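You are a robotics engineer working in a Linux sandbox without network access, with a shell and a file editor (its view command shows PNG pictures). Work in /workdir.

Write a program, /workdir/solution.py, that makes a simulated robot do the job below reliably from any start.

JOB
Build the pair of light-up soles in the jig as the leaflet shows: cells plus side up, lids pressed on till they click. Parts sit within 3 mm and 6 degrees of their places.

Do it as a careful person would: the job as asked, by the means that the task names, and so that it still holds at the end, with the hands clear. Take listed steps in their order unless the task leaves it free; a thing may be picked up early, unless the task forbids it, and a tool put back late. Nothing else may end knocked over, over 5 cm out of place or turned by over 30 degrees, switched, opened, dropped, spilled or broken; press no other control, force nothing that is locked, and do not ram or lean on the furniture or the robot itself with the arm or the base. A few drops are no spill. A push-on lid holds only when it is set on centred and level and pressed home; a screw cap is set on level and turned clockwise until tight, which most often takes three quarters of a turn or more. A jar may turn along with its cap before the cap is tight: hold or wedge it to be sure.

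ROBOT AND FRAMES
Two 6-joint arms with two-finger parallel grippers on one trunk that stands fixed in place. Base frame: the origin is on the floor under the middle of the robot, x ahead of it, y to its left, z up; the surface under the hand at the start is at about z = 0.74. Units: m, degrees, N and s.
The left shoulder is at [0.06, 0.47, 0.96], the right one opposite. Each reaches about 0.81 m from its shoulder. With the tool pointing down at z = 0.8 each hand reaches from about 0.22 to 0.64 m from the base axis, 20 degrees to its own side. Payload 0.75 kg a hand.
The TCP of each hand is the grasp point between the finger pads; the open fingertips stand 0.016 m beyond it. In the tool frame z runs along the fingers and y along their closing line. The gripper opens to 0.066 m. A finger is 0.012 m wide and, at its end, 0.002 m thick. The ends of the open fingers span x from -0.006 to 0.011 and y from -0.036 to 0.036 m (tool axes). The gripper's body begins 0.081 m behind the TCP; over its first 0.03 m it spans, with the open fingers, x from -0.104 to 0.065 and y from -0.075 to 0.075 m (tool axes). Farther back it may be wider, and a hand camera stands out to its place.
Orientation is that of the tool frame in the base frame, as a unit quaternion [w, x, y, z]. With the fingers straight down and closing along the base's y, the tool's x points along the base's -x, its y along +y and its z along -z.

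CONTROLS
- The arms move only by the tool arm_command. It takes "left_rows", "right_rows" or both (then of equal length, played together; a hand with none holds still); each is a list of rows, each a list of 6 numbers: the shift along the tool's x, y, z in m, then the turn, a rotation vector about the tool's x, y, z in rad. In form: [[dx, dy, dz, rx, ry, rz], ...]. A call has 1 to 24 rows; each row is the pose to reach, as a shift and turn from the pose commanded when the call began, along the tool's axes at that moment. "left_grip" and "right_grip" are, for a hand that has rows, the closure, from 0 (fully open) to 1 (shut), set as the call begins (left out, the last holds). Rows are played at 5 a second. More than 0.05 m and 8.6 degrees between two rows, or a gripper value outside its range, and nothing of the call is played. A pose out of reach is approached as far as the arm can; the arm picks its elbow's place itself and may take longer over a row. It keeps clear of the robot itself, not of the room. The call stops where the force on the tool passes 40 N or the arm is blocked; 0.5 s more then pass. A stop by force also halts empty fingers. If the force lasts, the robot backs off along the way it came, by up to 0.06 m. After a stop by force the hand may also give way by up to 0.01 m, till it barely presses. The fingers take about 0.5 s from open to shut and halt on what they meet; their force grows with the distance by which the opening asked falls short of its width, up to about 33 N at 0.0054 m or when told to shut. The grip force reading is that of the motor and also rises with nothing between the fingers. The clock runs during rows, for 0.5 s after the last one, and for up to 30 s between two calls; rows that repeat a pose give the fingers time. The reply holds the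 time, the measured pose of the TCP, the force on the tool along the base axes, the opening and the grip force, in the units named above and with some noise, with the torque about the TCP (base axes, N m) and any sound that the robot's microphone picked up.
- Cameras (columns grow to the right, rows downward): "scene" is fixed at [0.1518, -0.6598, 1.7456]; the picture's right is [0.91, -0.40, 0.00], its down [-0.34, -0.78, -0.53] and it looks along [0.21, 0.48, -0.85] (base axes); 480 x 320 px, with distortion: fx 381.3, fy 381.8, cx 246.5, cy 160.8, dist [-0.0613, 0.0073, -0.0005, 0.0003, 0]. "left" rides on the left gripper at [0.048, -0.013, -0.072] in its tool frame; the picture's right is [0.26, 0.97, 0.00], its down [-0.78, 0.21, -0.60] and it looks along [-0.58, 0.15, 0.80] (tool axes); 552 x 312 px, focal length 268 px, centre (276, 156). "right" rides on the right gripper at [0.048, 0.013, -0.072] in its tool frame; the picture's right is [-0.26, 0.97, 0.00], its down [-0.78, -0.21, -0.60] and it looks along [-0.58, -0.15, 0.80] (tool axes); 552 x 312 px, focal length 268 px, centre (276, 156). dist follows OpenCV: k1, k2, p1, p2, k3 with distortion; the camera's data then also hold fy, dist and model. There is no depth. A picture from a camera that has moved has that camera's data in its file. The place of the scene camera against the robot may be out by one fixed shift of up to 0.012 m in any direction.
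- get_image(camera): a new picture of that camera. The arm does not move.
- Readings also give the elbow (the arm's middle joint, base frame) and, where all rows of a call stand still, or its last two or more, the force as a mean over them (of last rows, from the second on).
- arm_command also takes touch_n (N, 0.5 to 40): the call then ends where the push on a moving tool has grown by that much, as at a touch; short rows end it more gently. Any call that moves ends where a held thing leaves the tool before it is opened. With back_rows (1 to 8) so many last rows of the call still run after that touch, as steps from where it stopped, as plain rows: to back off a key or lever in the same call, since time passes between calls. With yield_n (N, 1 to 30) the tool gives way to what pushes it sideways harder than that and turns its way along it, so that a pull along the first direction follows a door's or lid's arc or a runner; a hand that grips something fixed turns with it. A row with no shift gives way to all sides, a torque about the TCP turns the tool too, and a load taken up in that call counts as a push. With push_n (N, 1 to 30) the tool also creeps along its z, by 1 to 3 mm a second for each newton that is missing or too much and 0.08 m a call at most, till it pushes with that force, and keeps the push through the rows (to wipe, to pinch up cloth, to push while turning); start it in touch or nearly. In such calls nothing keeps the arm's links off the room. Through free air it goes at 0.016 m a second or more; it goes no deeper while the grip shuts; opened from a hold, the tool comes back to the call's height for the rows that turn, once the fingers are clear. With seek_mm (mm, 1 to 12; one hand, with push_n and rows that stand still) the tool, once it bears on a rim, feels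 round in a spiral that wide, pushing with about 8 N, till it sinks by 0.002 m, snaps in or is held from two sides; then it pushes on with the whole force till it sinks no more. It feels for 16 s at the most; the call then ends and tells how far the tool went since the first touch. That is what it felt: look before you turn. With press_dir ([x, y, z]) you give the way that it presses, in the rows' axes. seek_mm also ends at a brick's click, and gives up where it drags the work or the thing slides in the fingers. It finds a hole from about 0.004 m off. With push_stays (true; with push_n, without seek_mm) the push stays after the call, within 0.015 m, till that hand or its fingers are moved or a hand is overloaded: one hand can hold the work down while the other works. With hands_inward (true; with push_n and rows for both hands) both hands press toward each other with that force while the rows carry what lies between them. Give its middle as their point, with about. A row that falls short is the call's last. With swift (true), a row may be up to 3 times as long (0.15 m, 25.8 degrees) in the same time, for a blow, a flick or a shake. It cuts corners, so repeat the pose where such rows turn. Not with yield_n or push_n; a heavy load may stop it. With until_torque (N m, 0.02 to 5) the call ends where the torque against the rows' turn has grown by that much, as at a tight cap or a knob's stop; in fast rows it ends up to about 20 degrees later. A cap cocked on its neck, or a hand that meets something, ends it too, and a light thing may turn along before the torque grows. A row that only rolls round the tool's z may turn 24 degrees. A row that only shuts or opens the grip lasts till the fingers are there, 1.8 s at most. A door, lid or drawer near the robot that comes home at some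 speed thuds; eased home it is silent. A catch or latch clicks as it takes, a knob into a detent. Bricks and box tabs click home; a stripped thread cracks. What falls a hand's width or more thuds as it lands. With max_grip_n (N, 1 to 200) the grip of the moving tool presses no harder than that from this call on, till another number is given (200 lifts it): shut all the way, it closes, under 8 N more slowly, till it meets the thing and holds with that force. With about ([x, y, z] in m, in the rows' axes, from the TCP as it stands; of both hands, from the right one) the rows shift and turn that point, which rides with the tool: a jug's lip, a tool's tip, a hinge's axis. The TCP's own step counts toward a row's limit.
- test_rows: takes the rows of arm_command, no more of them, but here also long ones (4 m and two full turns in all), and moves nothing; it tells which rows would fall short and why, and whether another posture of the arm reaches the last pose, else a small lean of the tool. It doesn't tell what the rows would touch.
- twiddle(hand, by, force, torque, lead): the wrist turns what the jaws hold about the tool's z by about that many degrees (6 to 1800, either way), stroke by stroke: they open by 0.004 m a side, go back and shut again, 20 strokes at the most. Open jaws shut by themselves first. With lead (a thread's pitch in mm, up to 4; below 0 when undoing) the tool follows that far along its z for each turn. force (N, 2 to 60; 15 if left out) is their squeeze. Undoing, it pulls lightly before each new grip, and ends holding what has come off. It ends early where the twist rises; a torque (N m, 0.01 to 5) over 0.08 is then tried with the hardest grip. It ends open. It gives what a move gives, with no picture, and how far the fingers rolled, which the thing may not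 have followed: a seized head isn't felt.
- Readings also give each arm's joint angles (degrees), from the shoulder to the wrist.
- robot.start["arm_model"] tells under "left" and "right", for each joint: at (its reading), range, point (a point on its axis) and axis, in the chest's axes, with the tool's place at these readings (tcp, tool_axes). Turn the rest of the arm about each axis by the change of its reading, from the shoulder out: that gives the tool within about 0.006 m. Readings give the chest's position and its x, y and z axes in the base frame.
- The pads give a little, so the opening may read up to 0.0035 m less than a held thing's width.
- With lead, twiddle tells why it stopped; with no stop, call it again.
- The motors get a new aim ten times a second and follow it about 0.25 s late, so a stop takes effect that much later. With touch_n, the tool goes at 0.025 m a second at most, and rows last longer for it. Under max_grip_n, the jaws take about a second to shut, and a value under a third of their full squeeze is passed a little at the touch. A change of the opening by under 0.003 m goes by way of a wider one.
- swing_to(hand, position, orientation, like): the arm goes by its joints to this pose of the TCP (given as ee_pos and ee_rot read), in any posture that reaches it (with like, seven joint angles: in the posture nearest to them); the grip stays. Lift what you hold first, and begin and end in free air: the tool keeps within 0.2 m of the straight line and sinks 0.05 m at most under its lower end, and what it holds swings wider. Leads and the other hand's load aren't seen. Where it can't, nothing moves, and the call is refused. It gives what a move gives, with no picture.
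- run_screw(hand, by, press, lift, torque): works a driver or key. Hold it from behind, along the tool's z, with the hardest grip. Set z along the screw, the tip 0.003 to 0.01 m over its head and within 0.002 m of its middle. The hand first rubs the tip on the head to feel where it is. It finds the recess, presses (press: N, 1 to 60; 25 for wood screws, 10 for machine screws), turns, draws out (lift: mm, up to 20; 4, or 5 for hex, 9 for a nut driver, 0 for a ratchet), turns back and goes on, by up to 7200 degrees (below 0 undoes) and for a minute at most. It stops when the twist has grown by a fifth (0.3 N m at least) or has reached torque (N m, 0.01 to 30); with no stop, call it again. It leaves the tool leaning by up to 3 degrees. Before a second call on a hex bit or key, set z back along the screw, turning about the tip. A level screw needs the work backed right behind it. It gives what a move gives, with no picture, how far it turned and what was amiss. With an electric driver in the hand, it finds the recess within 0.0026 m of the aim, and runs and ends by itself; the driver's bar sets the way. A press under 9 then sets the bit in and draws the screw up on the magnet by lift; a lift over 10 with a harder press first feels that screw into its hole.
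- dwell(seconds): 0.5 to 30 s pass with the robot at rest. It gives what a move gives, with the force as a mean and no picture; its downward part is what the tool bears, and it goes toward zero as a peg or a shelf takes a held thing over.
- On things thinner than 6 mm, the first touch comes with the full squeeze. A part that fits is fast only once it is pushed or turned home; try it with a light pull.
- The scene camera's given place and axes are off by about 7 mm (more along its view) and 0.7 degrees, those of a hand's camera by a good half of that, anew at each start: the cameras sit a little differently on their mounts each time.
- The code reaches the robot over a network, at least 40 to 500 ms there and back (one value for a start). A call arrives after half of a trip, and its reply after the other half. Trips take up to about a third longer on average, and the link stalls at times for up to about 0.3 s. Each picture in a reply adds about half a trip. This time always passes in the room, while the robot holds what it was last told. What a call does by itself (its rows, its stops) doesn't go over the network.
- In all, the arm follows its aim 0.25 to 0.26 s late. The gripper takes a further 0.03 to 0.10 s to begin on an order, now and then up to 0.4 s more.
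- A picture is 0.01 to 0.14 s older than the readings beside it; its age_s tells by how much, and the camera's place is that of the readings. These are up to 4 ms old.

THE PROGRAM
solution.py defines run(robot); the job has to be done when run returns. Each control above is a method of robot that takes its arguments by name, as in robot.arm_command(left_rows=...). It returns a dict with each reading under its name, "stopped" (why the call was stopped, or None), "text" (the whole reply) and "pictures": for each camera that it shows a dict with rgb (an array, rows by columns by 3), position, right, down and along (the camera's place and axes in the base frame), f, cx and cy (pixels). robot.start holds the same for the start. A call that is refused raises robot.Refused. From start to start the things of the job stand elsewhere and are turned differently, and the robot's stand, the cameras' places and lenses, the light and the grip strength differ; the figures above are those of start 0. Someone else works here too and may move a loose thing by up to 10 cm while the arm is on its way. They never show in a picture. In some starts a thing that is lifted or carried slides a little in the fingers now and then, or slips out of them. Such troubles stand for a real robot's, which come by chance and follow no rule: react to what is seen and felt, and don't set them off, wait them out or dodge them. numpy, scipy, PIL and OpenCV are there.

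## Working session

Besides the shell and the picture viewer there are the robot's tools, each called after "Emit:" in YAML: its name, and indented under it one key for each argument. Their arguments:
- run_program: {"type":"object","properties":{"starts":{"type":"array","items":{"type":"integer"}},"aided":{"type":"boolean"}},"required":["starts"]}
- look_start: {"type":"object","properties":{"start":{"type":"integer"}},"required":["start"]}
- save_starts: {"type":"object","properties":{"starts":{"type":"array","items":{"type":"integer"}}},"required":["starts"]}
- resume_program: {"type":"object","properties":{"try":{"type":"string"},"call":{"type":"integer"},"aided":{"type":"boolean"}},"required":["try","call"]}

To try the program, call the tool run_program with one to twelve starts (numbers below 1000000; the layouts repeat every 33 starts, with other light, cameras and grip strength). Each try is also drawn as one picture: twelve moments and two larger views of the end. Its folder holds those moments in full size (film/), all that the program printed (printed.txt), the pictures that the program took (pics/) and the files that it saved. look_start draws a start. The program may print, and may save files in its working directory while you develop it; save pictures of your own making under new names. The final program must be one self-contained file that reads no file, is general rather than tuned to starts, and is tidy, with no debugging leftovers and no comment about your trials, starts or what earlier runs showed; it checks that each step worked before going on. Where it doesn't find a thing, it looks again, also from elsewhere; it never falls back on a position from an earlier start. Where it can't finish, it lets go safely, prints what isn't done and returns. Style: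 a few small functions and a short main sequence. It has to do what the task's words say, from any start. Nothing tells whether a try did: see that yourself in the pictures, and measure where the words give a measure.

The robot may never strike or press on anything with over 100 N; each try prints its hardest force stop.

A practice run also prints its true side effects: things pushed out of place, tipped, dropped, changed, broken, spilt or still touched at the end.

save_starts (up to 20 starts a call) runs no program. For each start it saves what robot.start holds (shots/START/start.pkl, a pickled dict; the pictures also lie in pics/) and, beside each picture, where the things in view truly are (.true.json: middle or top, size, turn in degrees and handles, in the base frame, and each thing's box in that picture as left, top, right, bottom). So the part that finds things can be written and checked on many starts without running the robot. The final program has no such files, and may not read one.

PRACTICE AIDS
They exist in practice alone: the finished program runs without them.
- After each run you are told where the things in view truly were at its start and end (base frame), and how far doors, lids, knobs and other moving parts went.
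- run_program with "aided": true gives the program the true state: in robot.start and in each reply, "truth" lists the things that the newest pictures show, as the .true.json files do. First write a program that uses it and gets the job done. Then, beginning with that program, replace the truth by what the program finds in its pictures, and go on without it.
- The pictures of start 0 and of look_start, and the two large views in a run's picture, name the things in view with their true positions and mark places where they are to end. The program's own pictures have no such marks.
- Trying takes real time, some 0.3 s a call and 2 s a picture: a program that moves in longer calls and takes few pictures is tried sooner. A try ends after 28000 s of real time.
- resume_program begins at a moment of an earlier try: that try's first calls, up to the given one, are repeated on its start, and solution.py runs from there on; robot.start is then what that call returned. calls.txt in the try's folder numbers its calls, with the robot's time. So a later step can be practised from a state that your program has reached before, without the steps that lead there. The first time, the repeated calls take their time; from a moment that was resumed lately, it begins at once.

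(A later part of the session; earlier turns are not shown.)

```bash
cd /workdir && cmp solution.py dev/final_041.py && echo same && python3 dev/heels.py 041 184:428,77,-25 187:426,227,123 190:428,126,22 193:375,178,72 196:427,125,23 199:378,178,72 202:378,-23,-127 205:426,127,22 209:377,76,-27 211:427,25,-76; ls v | head; grep dwell runs/041_start*/calls.txt; cat runs/041_start211/printed.txt; ls runs/041_start211
```

```text
same
a.png
b.png
hands0.png
hands1.png
hands2.png
hands3.png
ims12.pkl
ims6.pkl
ims7.pkl
s0.png
runs/041_start202/calls.txt:714 1285.4 s dwell
runs/041_start211/calls.txt:325 450.8 s dwell
runs/041_start211/calls.txt:750 1028.5 s dwell
Not done: the right cell (no cell is to be found).
Not done: the right lid (the cell must go in first).
calls.txt
film
film.png
pics
printed.txt
solution.py
```

```bash
cd /workdir && wc solution.py && cat dev/around.py dev/lastc.py dev/crop.py dev/heels.py
```

```text
 1818 11353 90438 solution.py
"""around.py RUN call... : the hand pictures round these calls, a row each."""
import sys,cv2,numpy as np,glob,os
rows=[]
for a in sys.argv[1:]:
    r,c=a.split(':');c=int(c);d=f'/workdir/runs/{r}'
    calls=[int(l.split()[0]) for l in open(d+'/calls.txt') if 'get_image' in l]
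    files=sorted((f for f in glob.glob(d+'/pics/*.png') if int(os.path.basename(f).split('_')[0])>0),key=lambda f:int(os.path.basename(f).split('_')[0]))
    i=np.searchsorted(calls,c);L=[]
    for k in range(i-4,i+6):
        im=cv2.resize(cv2.imread(files[k])[::-1,::-1],(276,156),interpolation=cv2.INTER_AREA);cv2.putText(im,str(calls[k])+('*' if k==i else ''),(2,14),0,.5,(0,255,0),2);L.append(im)
    rows+=[np.hstack(L[:5]),np.hstack(L[5:])]
cv2.imwrite('/workdir/v/a.png',np.vstack(rows))
"""lastc.py NNN start:x,y ... : the last eight crops round each point."""
import sys,cv2,numpy as np,glob,os,json
S=165;rows=[]
for a in sys.argv[2:]:
    s,xy=a.split(':');p=np.array([*map(float,xy.split(',')),770])/1000;L=[]
    for n,f in sorted((int(os.path.basename(f).split('_')[0]),f) for f in glob.glob(f'/workdir/runs/{sys.argv[1]}_start{s}/pics/*.png') if 'scene' not in f):
        j=json.load(open(f[:-3]+'json'));c=np.array([j['right'],j['down'],j['along']])@(p-j['position'])
        if c[2]<.03 or c[2]>.25: continue
        u,v=j['f']*c[:2]/c[2]+[j['cx'],j['cy']];r=j['f']*.034/c[2]
        if not(40<u<510 and 35<v<277): continue
        k=S/2/r;im=cv2.warpAffine(cv2.imread(f),np.array([[k,0,S/2-k*u],[0,k,S/2-k*v]]),(S,S),flags=cv2.INTER_CUBIC)
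        if (im.max(2)<55).mean()>.45: continue
        cv2.putText(im,f'{s}/{n}',(2,12),0,.45,(0,200,0),1);L.append(im)
    rows.append(np.hstack(L[-8:]))
cv2.imwrite('/workdir/v/a.png',np.vstack(rows))
import sys,cv2,numpy as np,glob,os,json
# crop.py RUN x y z from to [half_mm] [max] : crops of the program's pictures around a point (mm)
d=glob.glob(f'/workdir/runs/{sys.argv[1]}')[0];p=np.array(list(map(float,sys.argv[2:5])))/1000;lo,hi=int(sys.argv[5]),int(sys.argv[6])
half=float(sys.argv[7])/1000 if len(sys.argv)>7 else .045;mx=int(sys.argv[8]) if len(sys.argv)>8 else 48;L=[];S=170 if mx>20 else 330
for n,f in sorted((int(os.path.basename(f).split('_')[0]),f) for f in glob.glob(d+'/pics/*.png') if 'scene' not in f):
    if not lo<=n<=hi: continue
    j=json.load(open(f[:-3]+'json'));c=np.array([j['right'],j['down'],j['along']])@(p-j['position'])
    if c[2]<.03 or c[2]>.33: continue
    u,v=j['f']*c[:2]/c[2]+[j['cx'],j['cy']];r=j['f']*half/c[2]
    if not(15<u<537 and 10<v<302): continue
    k=S/2/r;im=cv2.warpAffine(cv2.imread(f),np.array([[k,0,S/2-k*u],[0,k,S/2-k*v]]),(S,S),flags=cv2.INTER_CUBIC)
    if (im.max(2)<55).mean()>.5: continue
    cv2.putText(im,os.path.basename(f)[:-4],(2,12),0,.45,(0,255,0),1);L.append(im)
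if len(L)>mx: L=[L[i] for i in np.linspace(0,len(L)-1,mx).round().astype(int)]
cols=8 if mx>20 else 4;print(len(L))
while len(L)%cols:L.append(L[0]*0)
cv2.imwrite('/workdir/v/a.png',np.vstack([np.hstack(L[i:i+cols]) for i in range(0,len(L),cols)]))
"""heels.py NNN start:x,yl,yr ... : for each heel the last crops before the lid comes, and the last with it."""
import sys,cv2,numpy as np,glob,os,json
S=112
def crops(d,p,half=.024):
    for n,f in sorted((int(os.path.basename(f).split('_')[0]),f) for f in glob.glob(d+'/pics/*.png') if 'scene' not in f):
        j=json.load(open(f[:-3]+'json'));c=np.array([j['right'],j['down'],j['along']])@(p-j['position'])
        if c[2]<.03 or c[2]>.25: continue
        u,v=j['f']*c[:2]/c[2]+[j['cx'],j['cy']];r=j['f']*half/c[2]
        if not(30<u<520 and 25<v<287): continue
        k=S/2/r;im=cv2.warpAffine(cv2.imread(f),np.array([[k,0,S/2-k*u],[0,k,S/2-k*v]]),(S,S),flags=cv2.INTER_CUBIC)
        b,g,rr=im.astype(float).transpose(2,0,1)
        green=((g>rr+15)&(g>b+3));
        if green.mean()<.12: continue
        hull=np.zeros((S,S),np.uint8);cv2.fillConvexPoly(hull,cv2.convexHull(cv2.findNonZero(green.astype(np.uint8))),1)
        red=((rr>g+40)&(rr>b+30)&(hull>0)).mean()
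        cv2.putText(im,str(n),(2,12),0,.4,(0,255,0),1)
        yield im,red>.035
rows=[]
for a in sys.argv[2:]:
    s,xy=a.split(':');x,yl,yr=map(float,xy.split(','));row=[]
    for y in (yl,yr):
        L=list(crops(f'/workdir/runs/{sys.argv[1]}_start{s}',np.array([x,y,768])/1000))
        A=[i for i,r in L if not r][-4:];B=[i for i,r in L if r][-2:]
        z=np.zeros((S,S,3),np.uint8)
        row+=[z]*(4-len(A))+A+B+[z]*(2-len(B))
    row=np.hstack(row);cv2.putText(row,s,(2,S-5),0,.6,(0,255,255),2);rows.append(row)
cv2.imwrite('/workdir/v/a.png',np.vstack(rows))
```

View /workdir/v/a.png

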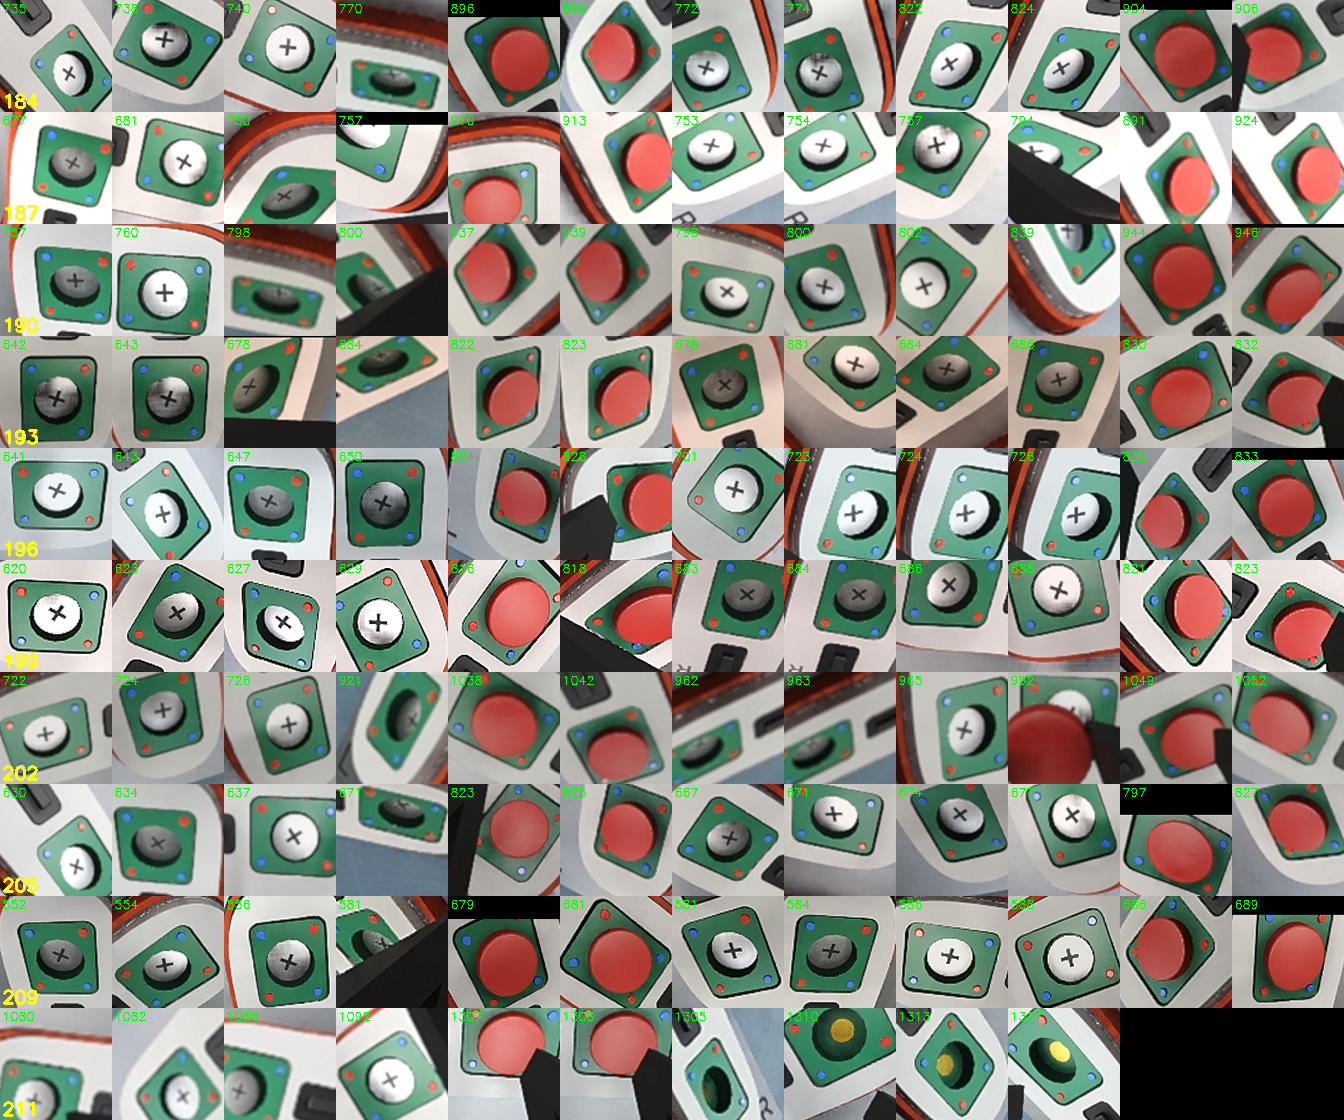

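View /workdir/runs/041_start211/film.png

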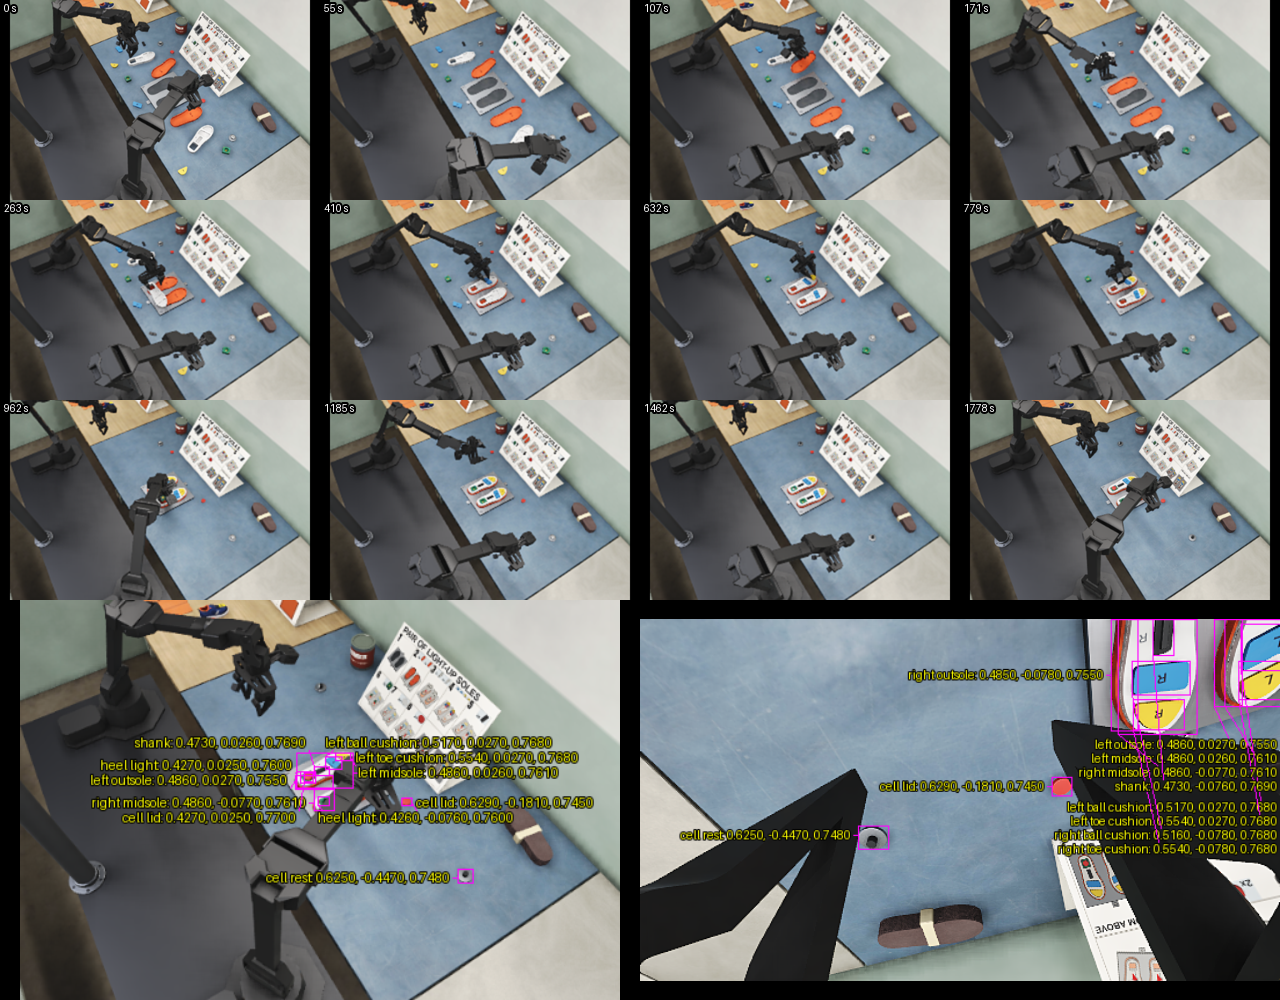

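```bash
cd /workdir && python3 dev/lastc.py 041 184:427,-25 202:377,-127 209:503,-27 209:376,-27 && cp v/a.png v/c1.png; python3 dev/around.py 041_start202:714 041_start211:325 041_start211:750 && cp v/a.png v/c2.png; awk '$2>1150 && $2<1480' runs/041_start211/calls.txt | cut -c1-150 | awk '{print $1,$2,$4,$5,$6,$7,$8}' | head -230 | column -c 200
```

```text
bash: column: command not found
```

View /workdir/v/c1.png

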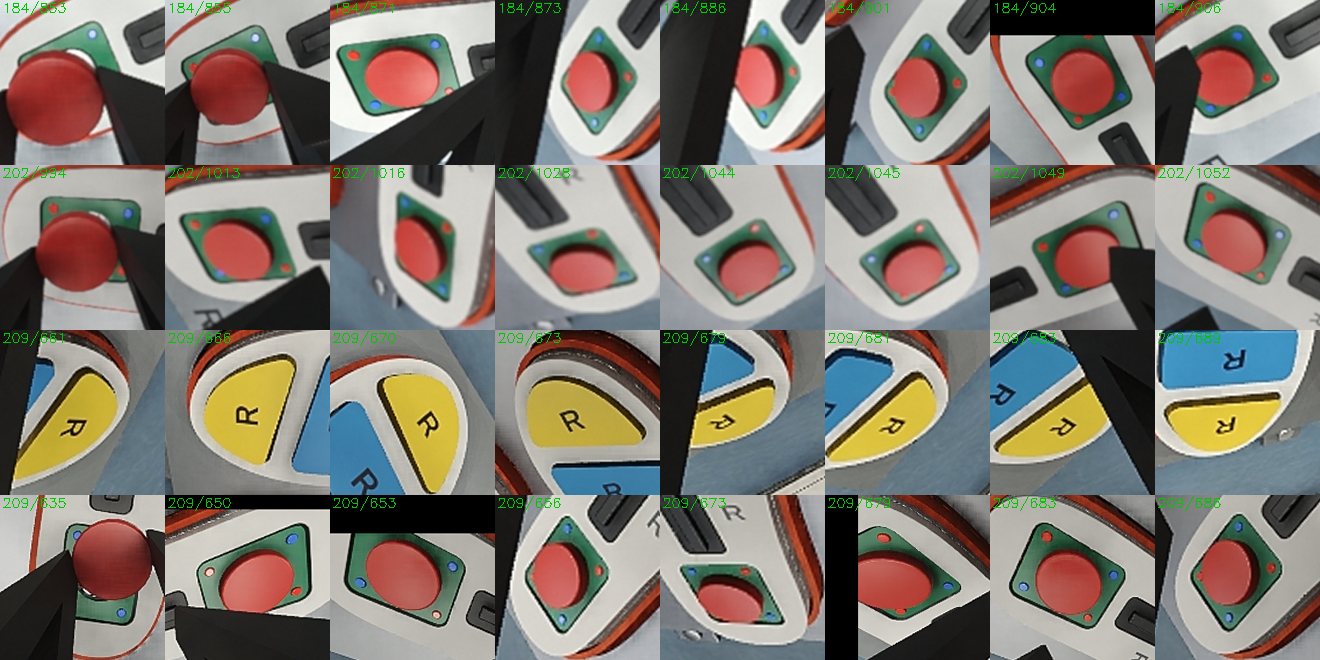

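View /workdir/v/c2.png

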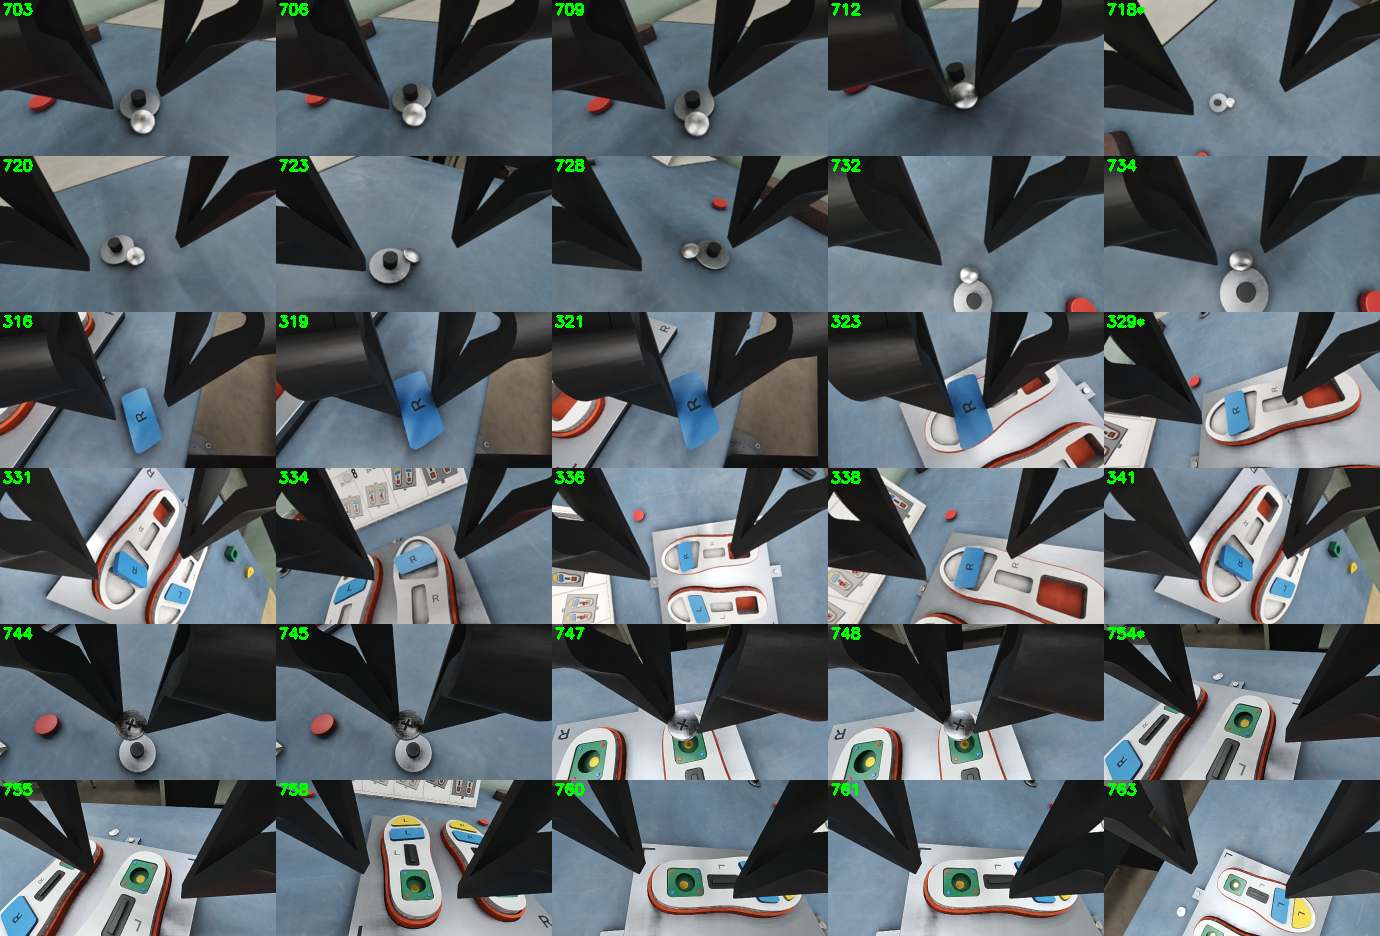

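```bash
cd /workdir && python3 dev/crop.py 041_start211 340 -40 745 700 1400 70 48; awk '$2>1020' runs/041_start211/calls.txt | awk '{printf "%s:%s:%s ",$1,$2,substr($4,1,3)}' | fold -w 200 | head -60
```

```text
48
743:1020.8:arm 744:1020.9:get 745:1021.0:get 746:1024.5:arm 747:1024.6:get 748:1024.7:get 749:1027.5:arm 750:1028.5:dwe 751:1030.2:arm 752:1032.0:arm 753:1034.2:arm 754:1034.2:get 755:1034.4:get 756:1
037.5:arm 757:1040.1:arm 758:1040.2:get 759:1043.9:arm 760:1044.0:get 761:1044.0:get 762:1046.7:arm 763:1046.8:get 764:1046.9:get 765:1050.2:arm 766:1050.3:get 767:1050.4:get 768:1052.5:arm 769:1055.5
:arm 770:1058.1:arm 771:1058.1:get 772:1060.1:arm 773:1062.5:arm 774:1062.6:get 775:1065.0:arm 776:1068.2:arm 777:1070.0:arm 778:1070.1:get 779:1070.2:get 780:1072.3:arm 781:1075.3:arm 782:1078.3:arm 
783:1080.1:arm 784:1080.2:get 785:1082.3:arm 786:1085.3:arm 787:1088.3:arm 788:1089.2:arm 789:1089.3:get 790:1089.4:get 791:1091.6:arm 792:1094.6:arm 793:1094.7:tes 794:1094.8:get 795:1094.9:get 796:1
097.8:arm 797:1097.9:get 798:1098.0:get 799:1100.7:arm 800:1102.0:arm 801:1102.0:get 802:1102.2:get 803:1104.1:arm 804:1104.2:get 805:1104.2:get 806:1106.2:arm 807:1109.2:arm 808:1112.1:arm 809:1115.1
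:arm 810:1116.1:arm 811:1116.1:get 812:1116.2:get 813:1118.6:arm 814:1118.7:get 815:1118.8:get 816:1120.8:arm 817:1122.0:arm 818:1123.8:arm 819:1125.7:arm 820:1127.3:arm 821:1127.4:get 822:1127.5:get 
823:1129.9:arm 824:1129.9:get 825:1130.0:get 826:1132.2:arm 827:1134.8:arm 828:1134.8:get 829:1134.9:get 830:1137.8:arm 831:1139.8:arm 832:1139.9:tes 833:1139.9:get 834:1140.0:get 835:1141.7:arm 836:1
141.8:get 837:1141.9:get 838:1144.9:arm 839:1144.9:get 840:1148.0:arm 841:1148.1:get 842:1148.2:get 843:1150.6:arm 844:1150.6:get 845:1150.7:get 846:1154.1:arm 847:1154.2:get 848:1154.3:get 849:1157.3
:arm 850:1157.3:get 851:1157.4:get 852:1159.4:arm 853:1162.5:arm 854:1165.4:arm 855:1166.4:arm 856:1166.5:get 857:1166.6:get 858:1168.5:arm 859:1171.6:arm 860:1174.5:arm 861:1177.1:arm 862:1177.2:get 
863:1177.3:get 864:1179.7:arm 865:1181.5:arm 866:1181.5:get 867:1185.0:arm 868:1185.1:get 869:1185.2:get 870:1188.7:arm 871:1188.7:get 872:1188.8:get 873:1191.6:arm 874:1191.7:get 875:1191.8:get 876:1
195.3:arm 877:1195.3:get 878:1195.5:get 879:1199.2:arm 880:1199.3:get 881:1199.4:get 882:1203.0:arm 883:1205.9:arm 884:1209.1:arm 885:1210.1:arm 886:1210.2:get 887:1210.2:get 888:1213.1:arm 889:1213.2
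:get 890:1213.2:get 891:1217.0:arm 892:1217.9:arm 893:1218.0:get 894:1218.1:get 895:1223.0:arm 896:1223.1:get 897:1223.2:get 898:1226.3:arm 899:1226.4:get 900:1226.5:get 901:1230.0:arm 902:1231.4:arm 
903:1231.5:get 904:1231.6:get 905:1235.7:arm 906:1237.3:arm 907:1237.4:get 908:1239.8:arm 909:1239.9:get 910:1240.0:get 911:1243.2:arm 912:1244.4:arm 913:1244.5:get 914:1244.5:get 915:1247.8:arm 916:1
250.8:arm 917:1251.7:arm 918:1251.8:get 919:1255.4:arm 920:1258.5:arm 921:1260.1:arm 922:1260.2:get 923:1260.3:get 924:1264.3:arm 925:1264.4:get 926:1264.5:get 927:1266.8:arm 928:1266.9:get 929:1270.5
:arm 930:1271.8:arm 931:1275.1:arm 932:1276.3:arm 933:1276.3:get 934:1279.8:arm 935:1281.0:arm 936:1284.1:arm 937:1286.6:arm 938:1286.7:get 939:1286.8:get 940:1291.2:arm 941:1291.2:get 942:1293.7:arm 
943:1293.8:get 944:1297.9:arm 945:1299.3:arm 946:1299.4:get 947:1299.5:get 948:1303.8:arm 949:1305.4:arm 950:1305.4:get 951:1305.5:get 952:1309.6:arm 953:1311.2:arm 954:1311.2:get 955:1311.3:get 956:1
315.6:arm 957:1315.7:get 958:1315.8:get 959:1319.6:arm 960:1319.7:get 961:1324.2:arm 962:1327.5:arm 963:1329.1:arm 964:1329.2:get 965:1331.5:arm 966:1334.6:arm 967:1337.6:arm 968:1340.5:arm 969:1341.7
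:arm 970:1341.8:tes 971:1341.8:get 972:1344.3:arm 973:1344.4:get 974:1346.7:arm 975:1348.5:arm 976:1348.6:get 977:1350.7:arm 978:1351.9:arm 979:1351.9:get 980:1353.9:arm 981:1354.0:get 982:1357.1:arm 
983:1360.1:arm 984:1363.0:arm 985:1364.0:arm 986:1364.1:get 987:1366.7:arm 988:1366.7:get 989:1369.1:arm 990:1369.2:get 991:1371.1:arm 992:1372.2:arm 993:1372.3:get 994:1374.6:arm 995:1374.7:get 996:1
376.9:arm 997:1377.0:get 998:1378.4:arm 999:1380.2:arm 1000:1383.6:arm 1001:1384.7:arm 1002:1384.8:get 1003:1388.0:arm 1004:1390.6:arm 1005:1390.7:get 1006:1394.7:arm 1007:1394.8:get 1008:1397.2:arm 1
009:1400.5:arm 1010:1402.3:arm 1011:1402.4:get 1012:1404.3:arm 1013:1404.4:get 1014:1407.7:arm 1015:1407.8:get 1016:1411.1:arm 1017:1411.2:get 1018:1414.1:arm 1019:1414.2:get 1020:1416.3:arm 1021:1416
.3:get 1022:1419.9:arm 1023:1420.0:get 1024:1423.1:arm 1025:1423.2:get 1026:1426.4:arm 1027:1426.4:get 1028:1429.6:arm 1029:1429.7:get 1030:1433.2:arm 1031:1435.2:arm 1032:1438.4:arm 1033:1440.4:arm 1
034:1440.4:get 1035:1440.5:get 1036:1444.2:arm 1037:1444.2:get 1038:1444.3:get 1039:1448.0:arm 1040:1451.0:arm 1041:1453.8:arm 1042:1453.8:get 1043:1453.9:get 1044:1457.2:arm 1045:1460.4:arm 1046:1461
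.6:arm 1047:1464.9:arm 1048:1466.0:arm 1049:1466.1:get 1050:1469.2:arm 1051:1469.3:get 1052:1472.0:arm 1053:1472.1:get 1054:1475.5:arm 1055:1477.5:arm 1056:1480.7:arm 1057:1481.9:arm 1058:1482.0:get 1
059:1482.0:get 1060:1485.4:arm 1061:1485.5:get 1062:1488.3:arm 1063:1488.4:get 1064:1488.5:get 1065:1491.8:arm 1066:1493.8:arm 1067:1497.0:arm 1068:1498.4:arm 1069:1498.5:get 1070:1500.9:arm 1071:1500
.9:get 1072:1504.7:arm 1073:1506.8:arm 1074:1506.9:get 1075:1509.3:arm 1076:1512.6:arm 1077:1514.7:arm 1078:1514.8:get 1079:1514.9:get 1080:1518.3:arm 1081:1520.7:arm 1082:1524.0:arm 1083:1526.3:arm 1
084:1526.4:get 1085:1529.4:arm 1086:1529.4:get 1087:1533.0:arm 1088:1534.0:arm 1089:1537.3:arm 1090:1539.6:arm 1091:1539.7:get 1092:1539.8:get 1093:1543.2:arm 1094:1545.9:arm 1095:1548.9:arm 1096:1551
.5:arm 1097:1551.6:get 1098:1555.6:arm 1099:1558.1:arm 1100:1561.2:arm 1101:1563.8:arm 1102:1563.8:get 1103:1563.9:get 1104:1568.7:arm 1105:1569.6:arm 1106:1569.7:get 1107:1569.8:get 1108:1573.6:arm 1
109:1573.6:get 1110:1573.7:get 1111:1577.3:arm 1112:1578.5:arm 1113:1580.2:arm 1114:1580.2:get 1115:1583.2:arm 1116:1583.2:get 1117:1585.2:arm 1118:1588.2:arm 1119:1590.0:arm 1120:1590.1:get 1121:1592
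.1:arm 1122:1595.1:arm 1123:1598.1:arm 1124:1599.8:arm 1125:1599.9:get 1126:1602.2:arm 1127:1605.4:arm 1128:1606.5:arm 1129:1607.6:arm 1130:1610.9:arm 1131:1612.2:arm 1132:1612.3:get 1133:1612.4:get 1
134:1614.8:arm 1135:1617.1:arm 1136:1617.1:tes 1137:1617.2:get 1138:1617.3:get 1139:1619.8:arm 1140:1619.9:get 1141:1620.0:get 1142:1621.9:arm 1143:1623.0:arm 1144:1623.1:get 1145:1623.2:get 1146:1625
.3:arm 1147:1625.4:get 1148:1625.5:get 1149:1628.7:arm 1150:1628.8:get 1151:1628.8:get 1152:1631.4:arm 1153:1631.5:get 1154:1631.6:get 1155:1633.9:arm 1156:1638.3:arm 1157:1638.3:get 1158:1640.3:arm 1
159:1641.5:arm 1160:1641.6:get 1161:1641.7:get 1162:1644.2:arm 1163:1644.3:get 1164:1644.4:get 1165:1646.5:arm 1166:1650.9:arm 1167:1651.0:get 1168:1651.1:get 1169:1652.4:arm 1170:1654.2:arm 1171:1656
.4:arm 1172:1656.4:get 1173:1656.5:get 1174:1660.5:arm 1175:1660.6:get 1176:1660.7:get 1177:1664.0:arm 1178:1666.6:arm 1179:1666.7:get 1180:1670.8:arm 1181:1670.8:get 1182:1670.9:get 1183:1674.1:arm 1
184:1677.2:arm 1185:1680.3:arm 1186:1680.4:get 1187:1680.5:get 1188:1683.0:arm 1189:1683.1:get 1190:1683.2:get 1191:1685.3:arm 1192:1686.5:arm 1193:1688.6:arm 1194:1691.7:arm 1195:1694.6:arm 1196:1695
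.8:arm 1197:1696.8:arm 1198:1700.2:arm 1199:1700.2:get 1200:1700.3:get 1201:1703.6:arm 1202:1705.3:arm 1203:1705.4:get 1204:1705.5:get 1205:1709.0:arm 1206:1709.1:get 1207:1709.2:get 1208:1711.9:arm 1
209:1712.0:get 1210:1712.1:get 1211:1715.3:arm 1212:1716.5:arm 1213:1716.5:get 1214:1720.1:arm 1215:1720.2:get 1216:1722.2:arm 1217:1722.2:get 1218:1722.3:get 1219:1726.0:arm 1220:1726.0:get 1221:1730
.3:arm 1222:1730.3:get 1223:1730.4:get 1224:1732.9:arm 1225:1733.0:get 1226:1733.1:get 1227:1736.3:arm 1228:1737.4:arm 1229:1737.5:get 1230:1737.6:get 1231:1741.2:arm 1232:1741.3:get 1233:1744.0:arm 1
234:1744.0:get 1235:1747.2:arm 1236:1749.0:arm 1237:1749.1:get 1238:1749.2:get 1239:1752.6:arm 1240:1752.6:get 1241:1752.7:get 1242:1755.6:arm 1243:1755.7:get 1244:1758.9:arm 1245:1760.0:arm 1246:1760
.1:get 1247:1763.4:arm 1248:1766.6:arm 1249:1767.6:arm 1250:1767.6:get 1251:1772.2:arm 1252:1773.2:arm 1253:1776.0:arm 1254:1778.2:arm 
```

View /workdir/v/a.png

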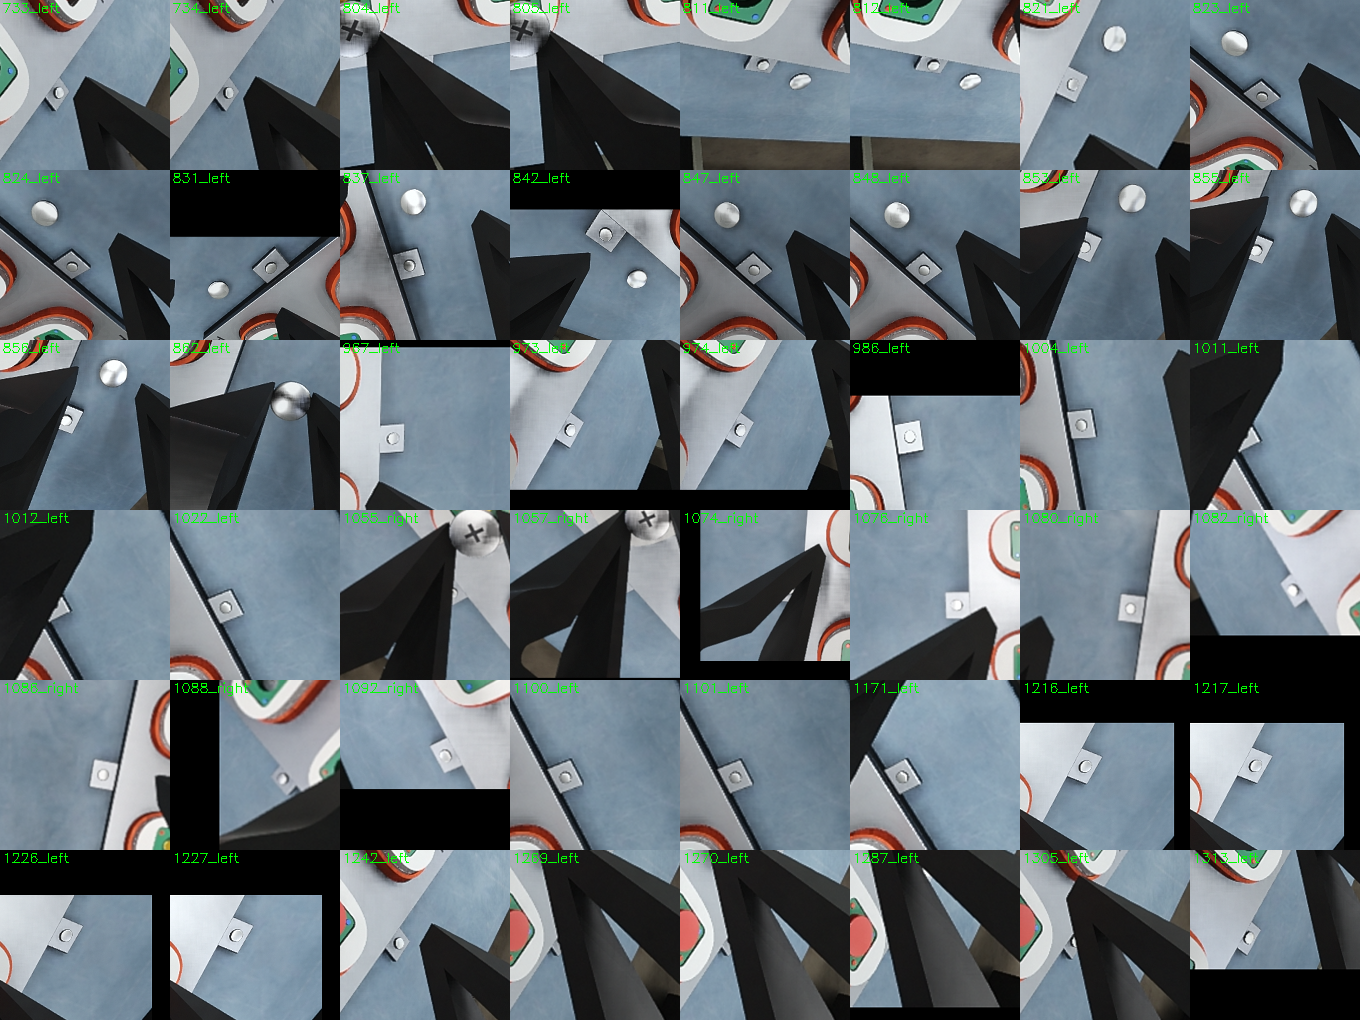

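```bash
cd /workdir && ls dev/src; grep -n "^def \|^class \|^    def " solution.py
```

```text
a_base.py
b_see.py
c_world.py
d_plan.py
e_arm.py
f_job.py
22:class Trouble(Exception):
26:class Lost(Exception):
32:def pose(shift=(0, 0, 0), turn=(0, 0, 0)):
40:def spin(axis, angle):
44:def inv(T):
48:def twist(T):
52:def untwist(d):
56:def carry(T, points):
60:def adjoint(T):
66:def yaw_of(T):
70:def level(T, z):
74:def raised(T, height):
78:def at_height(curve, z):
84:def normals(curve):
89:def evenly(curve, step=1.5):
96:def spline(knots, step=1.5):
102:def rounded(width, length, radius, step=1.5):
108:def circle(diameter):
112:def grown(curve, by):
137:class Shape:
140:    def __init__(self, rim, height, tint, holes=(), foot=0.0, side=1):
155:def drawings(side):
192:def finger(points, sign, width):
196:def shoulder(side):
200:def forward(side, q):
206:def inverse(side, T):
218:def joint_margin(q):
222:def picture_pose(picture):
228:def tool_pose(reply, name):
233:def given_mount(side):
246:class View:
249:    def __init__(self, picture, mount, width):
267:    def pixels(self, points):
270:    def on_plane(self, pixels, z):
274:    def mask(self, bodies, margin):
281:    def shows(self, pixels, hidden):
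285:    def takes_in(self, spots):
291:    def sample(self, pixels):
294:    def edges(self, pixels, across, tint, reach):
308:    def patches(self, kind):
325:def edge_rows(view, shape, M, hidden, foot, reach):
351:def fit(looks, shape, T, spread, start=None, foot=ON_MAT, reaches=(6, 4, 2.5, 2)):
376:def blobs(view, kind, z):
403:def alignments(rim, points, outward, count):
408:    def nearest(place, turn):
430:def coloured(view, kind, shape, T):
439:def plus_contrast(view, cell):
449:def plug_contrast(view, lid):
457:def mark_match(view, M, shape, strokes):
467:def perches(shape, depth):
479:def jutting(view, thing, poses):
484:    def within(points):
497:def fit_mount(views, mount, width):
533:class Thing:
534:    def __init__(self, kind, side):
540:    def shape(self):
544:    def top(self):
548:    def goal(self):
552:    def depth(self):
557:    def foot(self):
560:    def proud(self, T):
564:    def astray(self, T):
568:    def covers(self, T, margin=5):
572:    def stack(self):
575:    def alike(self, T):
579:    def nearest(self, T):
583:class World:
586:    def __init__(self):
592:    def slots(side):
595:    def hand(self, side, q, errors=None):
599:    def joints(self, side, T):
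603:    def all(self, kind):
606:    def put(self, thing, T, doubt=LYING):
616:    def loosen(self, thing, by):
619:    def begin(self, view, arm, q):
632:    def locate(self, view):
636:    def slopes(self, view, T, slot=None):
644:    def trial(self, view, shape, T, doubt, **options):
651:    def hidden(self, view, thing, T):
665:    def observe(self, view, thing, start=None, enough=0.4, reaches=None, least=0.55):
688:    def find_again(self, view, thing):
695:    def sightings(self, view, kind, z=TABLE, doubt=LYING):
723:    def notice(self, view, kind, z=TABLE):
771:def chords(kind, side):
792:def hands_at(point, angles):
803:def grasps(kind, side):
815:def leads(thing):
819:def tipped(thing, way):
826:def skin(width):
831:def lookup(grid, points):
836:def area(T, *curves):
844:def footprint(thing, margin=0.0):
848:def disc(radius):
852:class Room:
855:    def __init__(self, world):
860:    def note(self, view):
864:    def settle(self, jig):
873:    def heights(self, skip=None):
884:    def free_spots(self, thing, room=14):
905:def clearance(heights, T, points):
910:def strain(world, side, heights, T, width, sink=1.5):
926:def doubts(thing, side, T):
932:def route(room, thing, goal):
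940:    def costs_at(poses, widths, sink):
944:    def leg(k, spot=None):
948:    def at_spots(costs, spots, breadth):
979:def somersault(room, disc):
1007:def between(q0, q1, step):
1015:def cut_short(reply):
1019:class Arm:
1020:    def __init__(self, robot, room, side):
1028:    def read(self, reply):
1033:    def T(self):
1036:    def hear(self, reply):
1042:    def lead(self, start, goal):
1047:    def rows(self, path):
1051:    def meets_itself(self, T):
1055:    def play(self, stops, width=None, **options):
1075:    def grip(self, width, force=200):
1082:    def empty(self):
1086:    def within_reach(self, T):
1094:    def joints(self, T):
1098:    def glide(self, T, free=True):
1114:    def trace(self, poses, rows):
1120:    def rise(self, height):
1125:    def lowest(self):
1129:    def room_to_sink(self):
1133:    def travel(self, T, width=None):
1156:    def picture(self):
1165:    def view(self, picture, q):
1170:    def look(self):
1176:    def follow(self, view):
1192:    def viewpoint(self, point, distance, slant=0.0, others=()):
1228:class Job:
1229:    def __init__(self, robot):
1237:    def jig(self):
1240:    def use(self, side):
1247:    def scan(self, view):
1256:    def glances(self, points, distance):
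1267:    def sweep(self, shown):
1279:    def survey(self):
1302:    def seat_for(self, kind, side):
1315:    def fitted(self, kind, side):
1318:    def loose(self, kind, side):
1321:    def viewer(self, point):
1326:    def look(self, arm):
1336:    def surround(self, thing, T, doubt):
1347:    def triangulate(self, views, thing, starts, doubt):
1360:    def plus_up(self, cell):
1372:    def plug_up(self, lid):
1378:    def examine(self, thing):
1392:    def fallen(self, view, kind):
1401:    def cells(self, view):
1414:    def search(self, kind, side, near):
1429:    def hold_on(self, view, thing, grasp):
1438:    def sight(self, arm, thing):
1448:    def straddle(self, arm, thing, grasp):
1464:    def pick(self, thing, leg, gently=False):
1487:    def let_go(self, arm, T, doubt):
1493:    def set_down(self, arm, spot):
1501:    def free_spot(self, arm):
1508:    def unload(self, arm):
1518:    def put_on_rest(self, cell):
1530:    def turn_over(self, disc):
1545:    def descend(self, arm, thing, local, allowance=(0, 0, 0)):
1553:    def hook_in(self, arm, thing, attempt, allowance):
1585:    def insert(self, arm, thing):
1605:    def carry_on(self, thing, seat, local):
1634:    def stirred(self, thing):
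1638:    def clicked(self, thing):
1641:    def perched(self, views, thing):
1650:    def inspect(self, thing):
1665:    def fingertips(self, point, angles):
1676:    def touch(self, arm, thing, T):
1685:    def nudge(self, thing, extra):
1704:    def press(self, lid):
1717:    def settle(self, thing):
1746:    def install(self, kind, side):
1784:    def clear(self):
1792:    def withdraw(self):
1799:    def attempt(self, name, step, *args):
1809:def run(robot):
```

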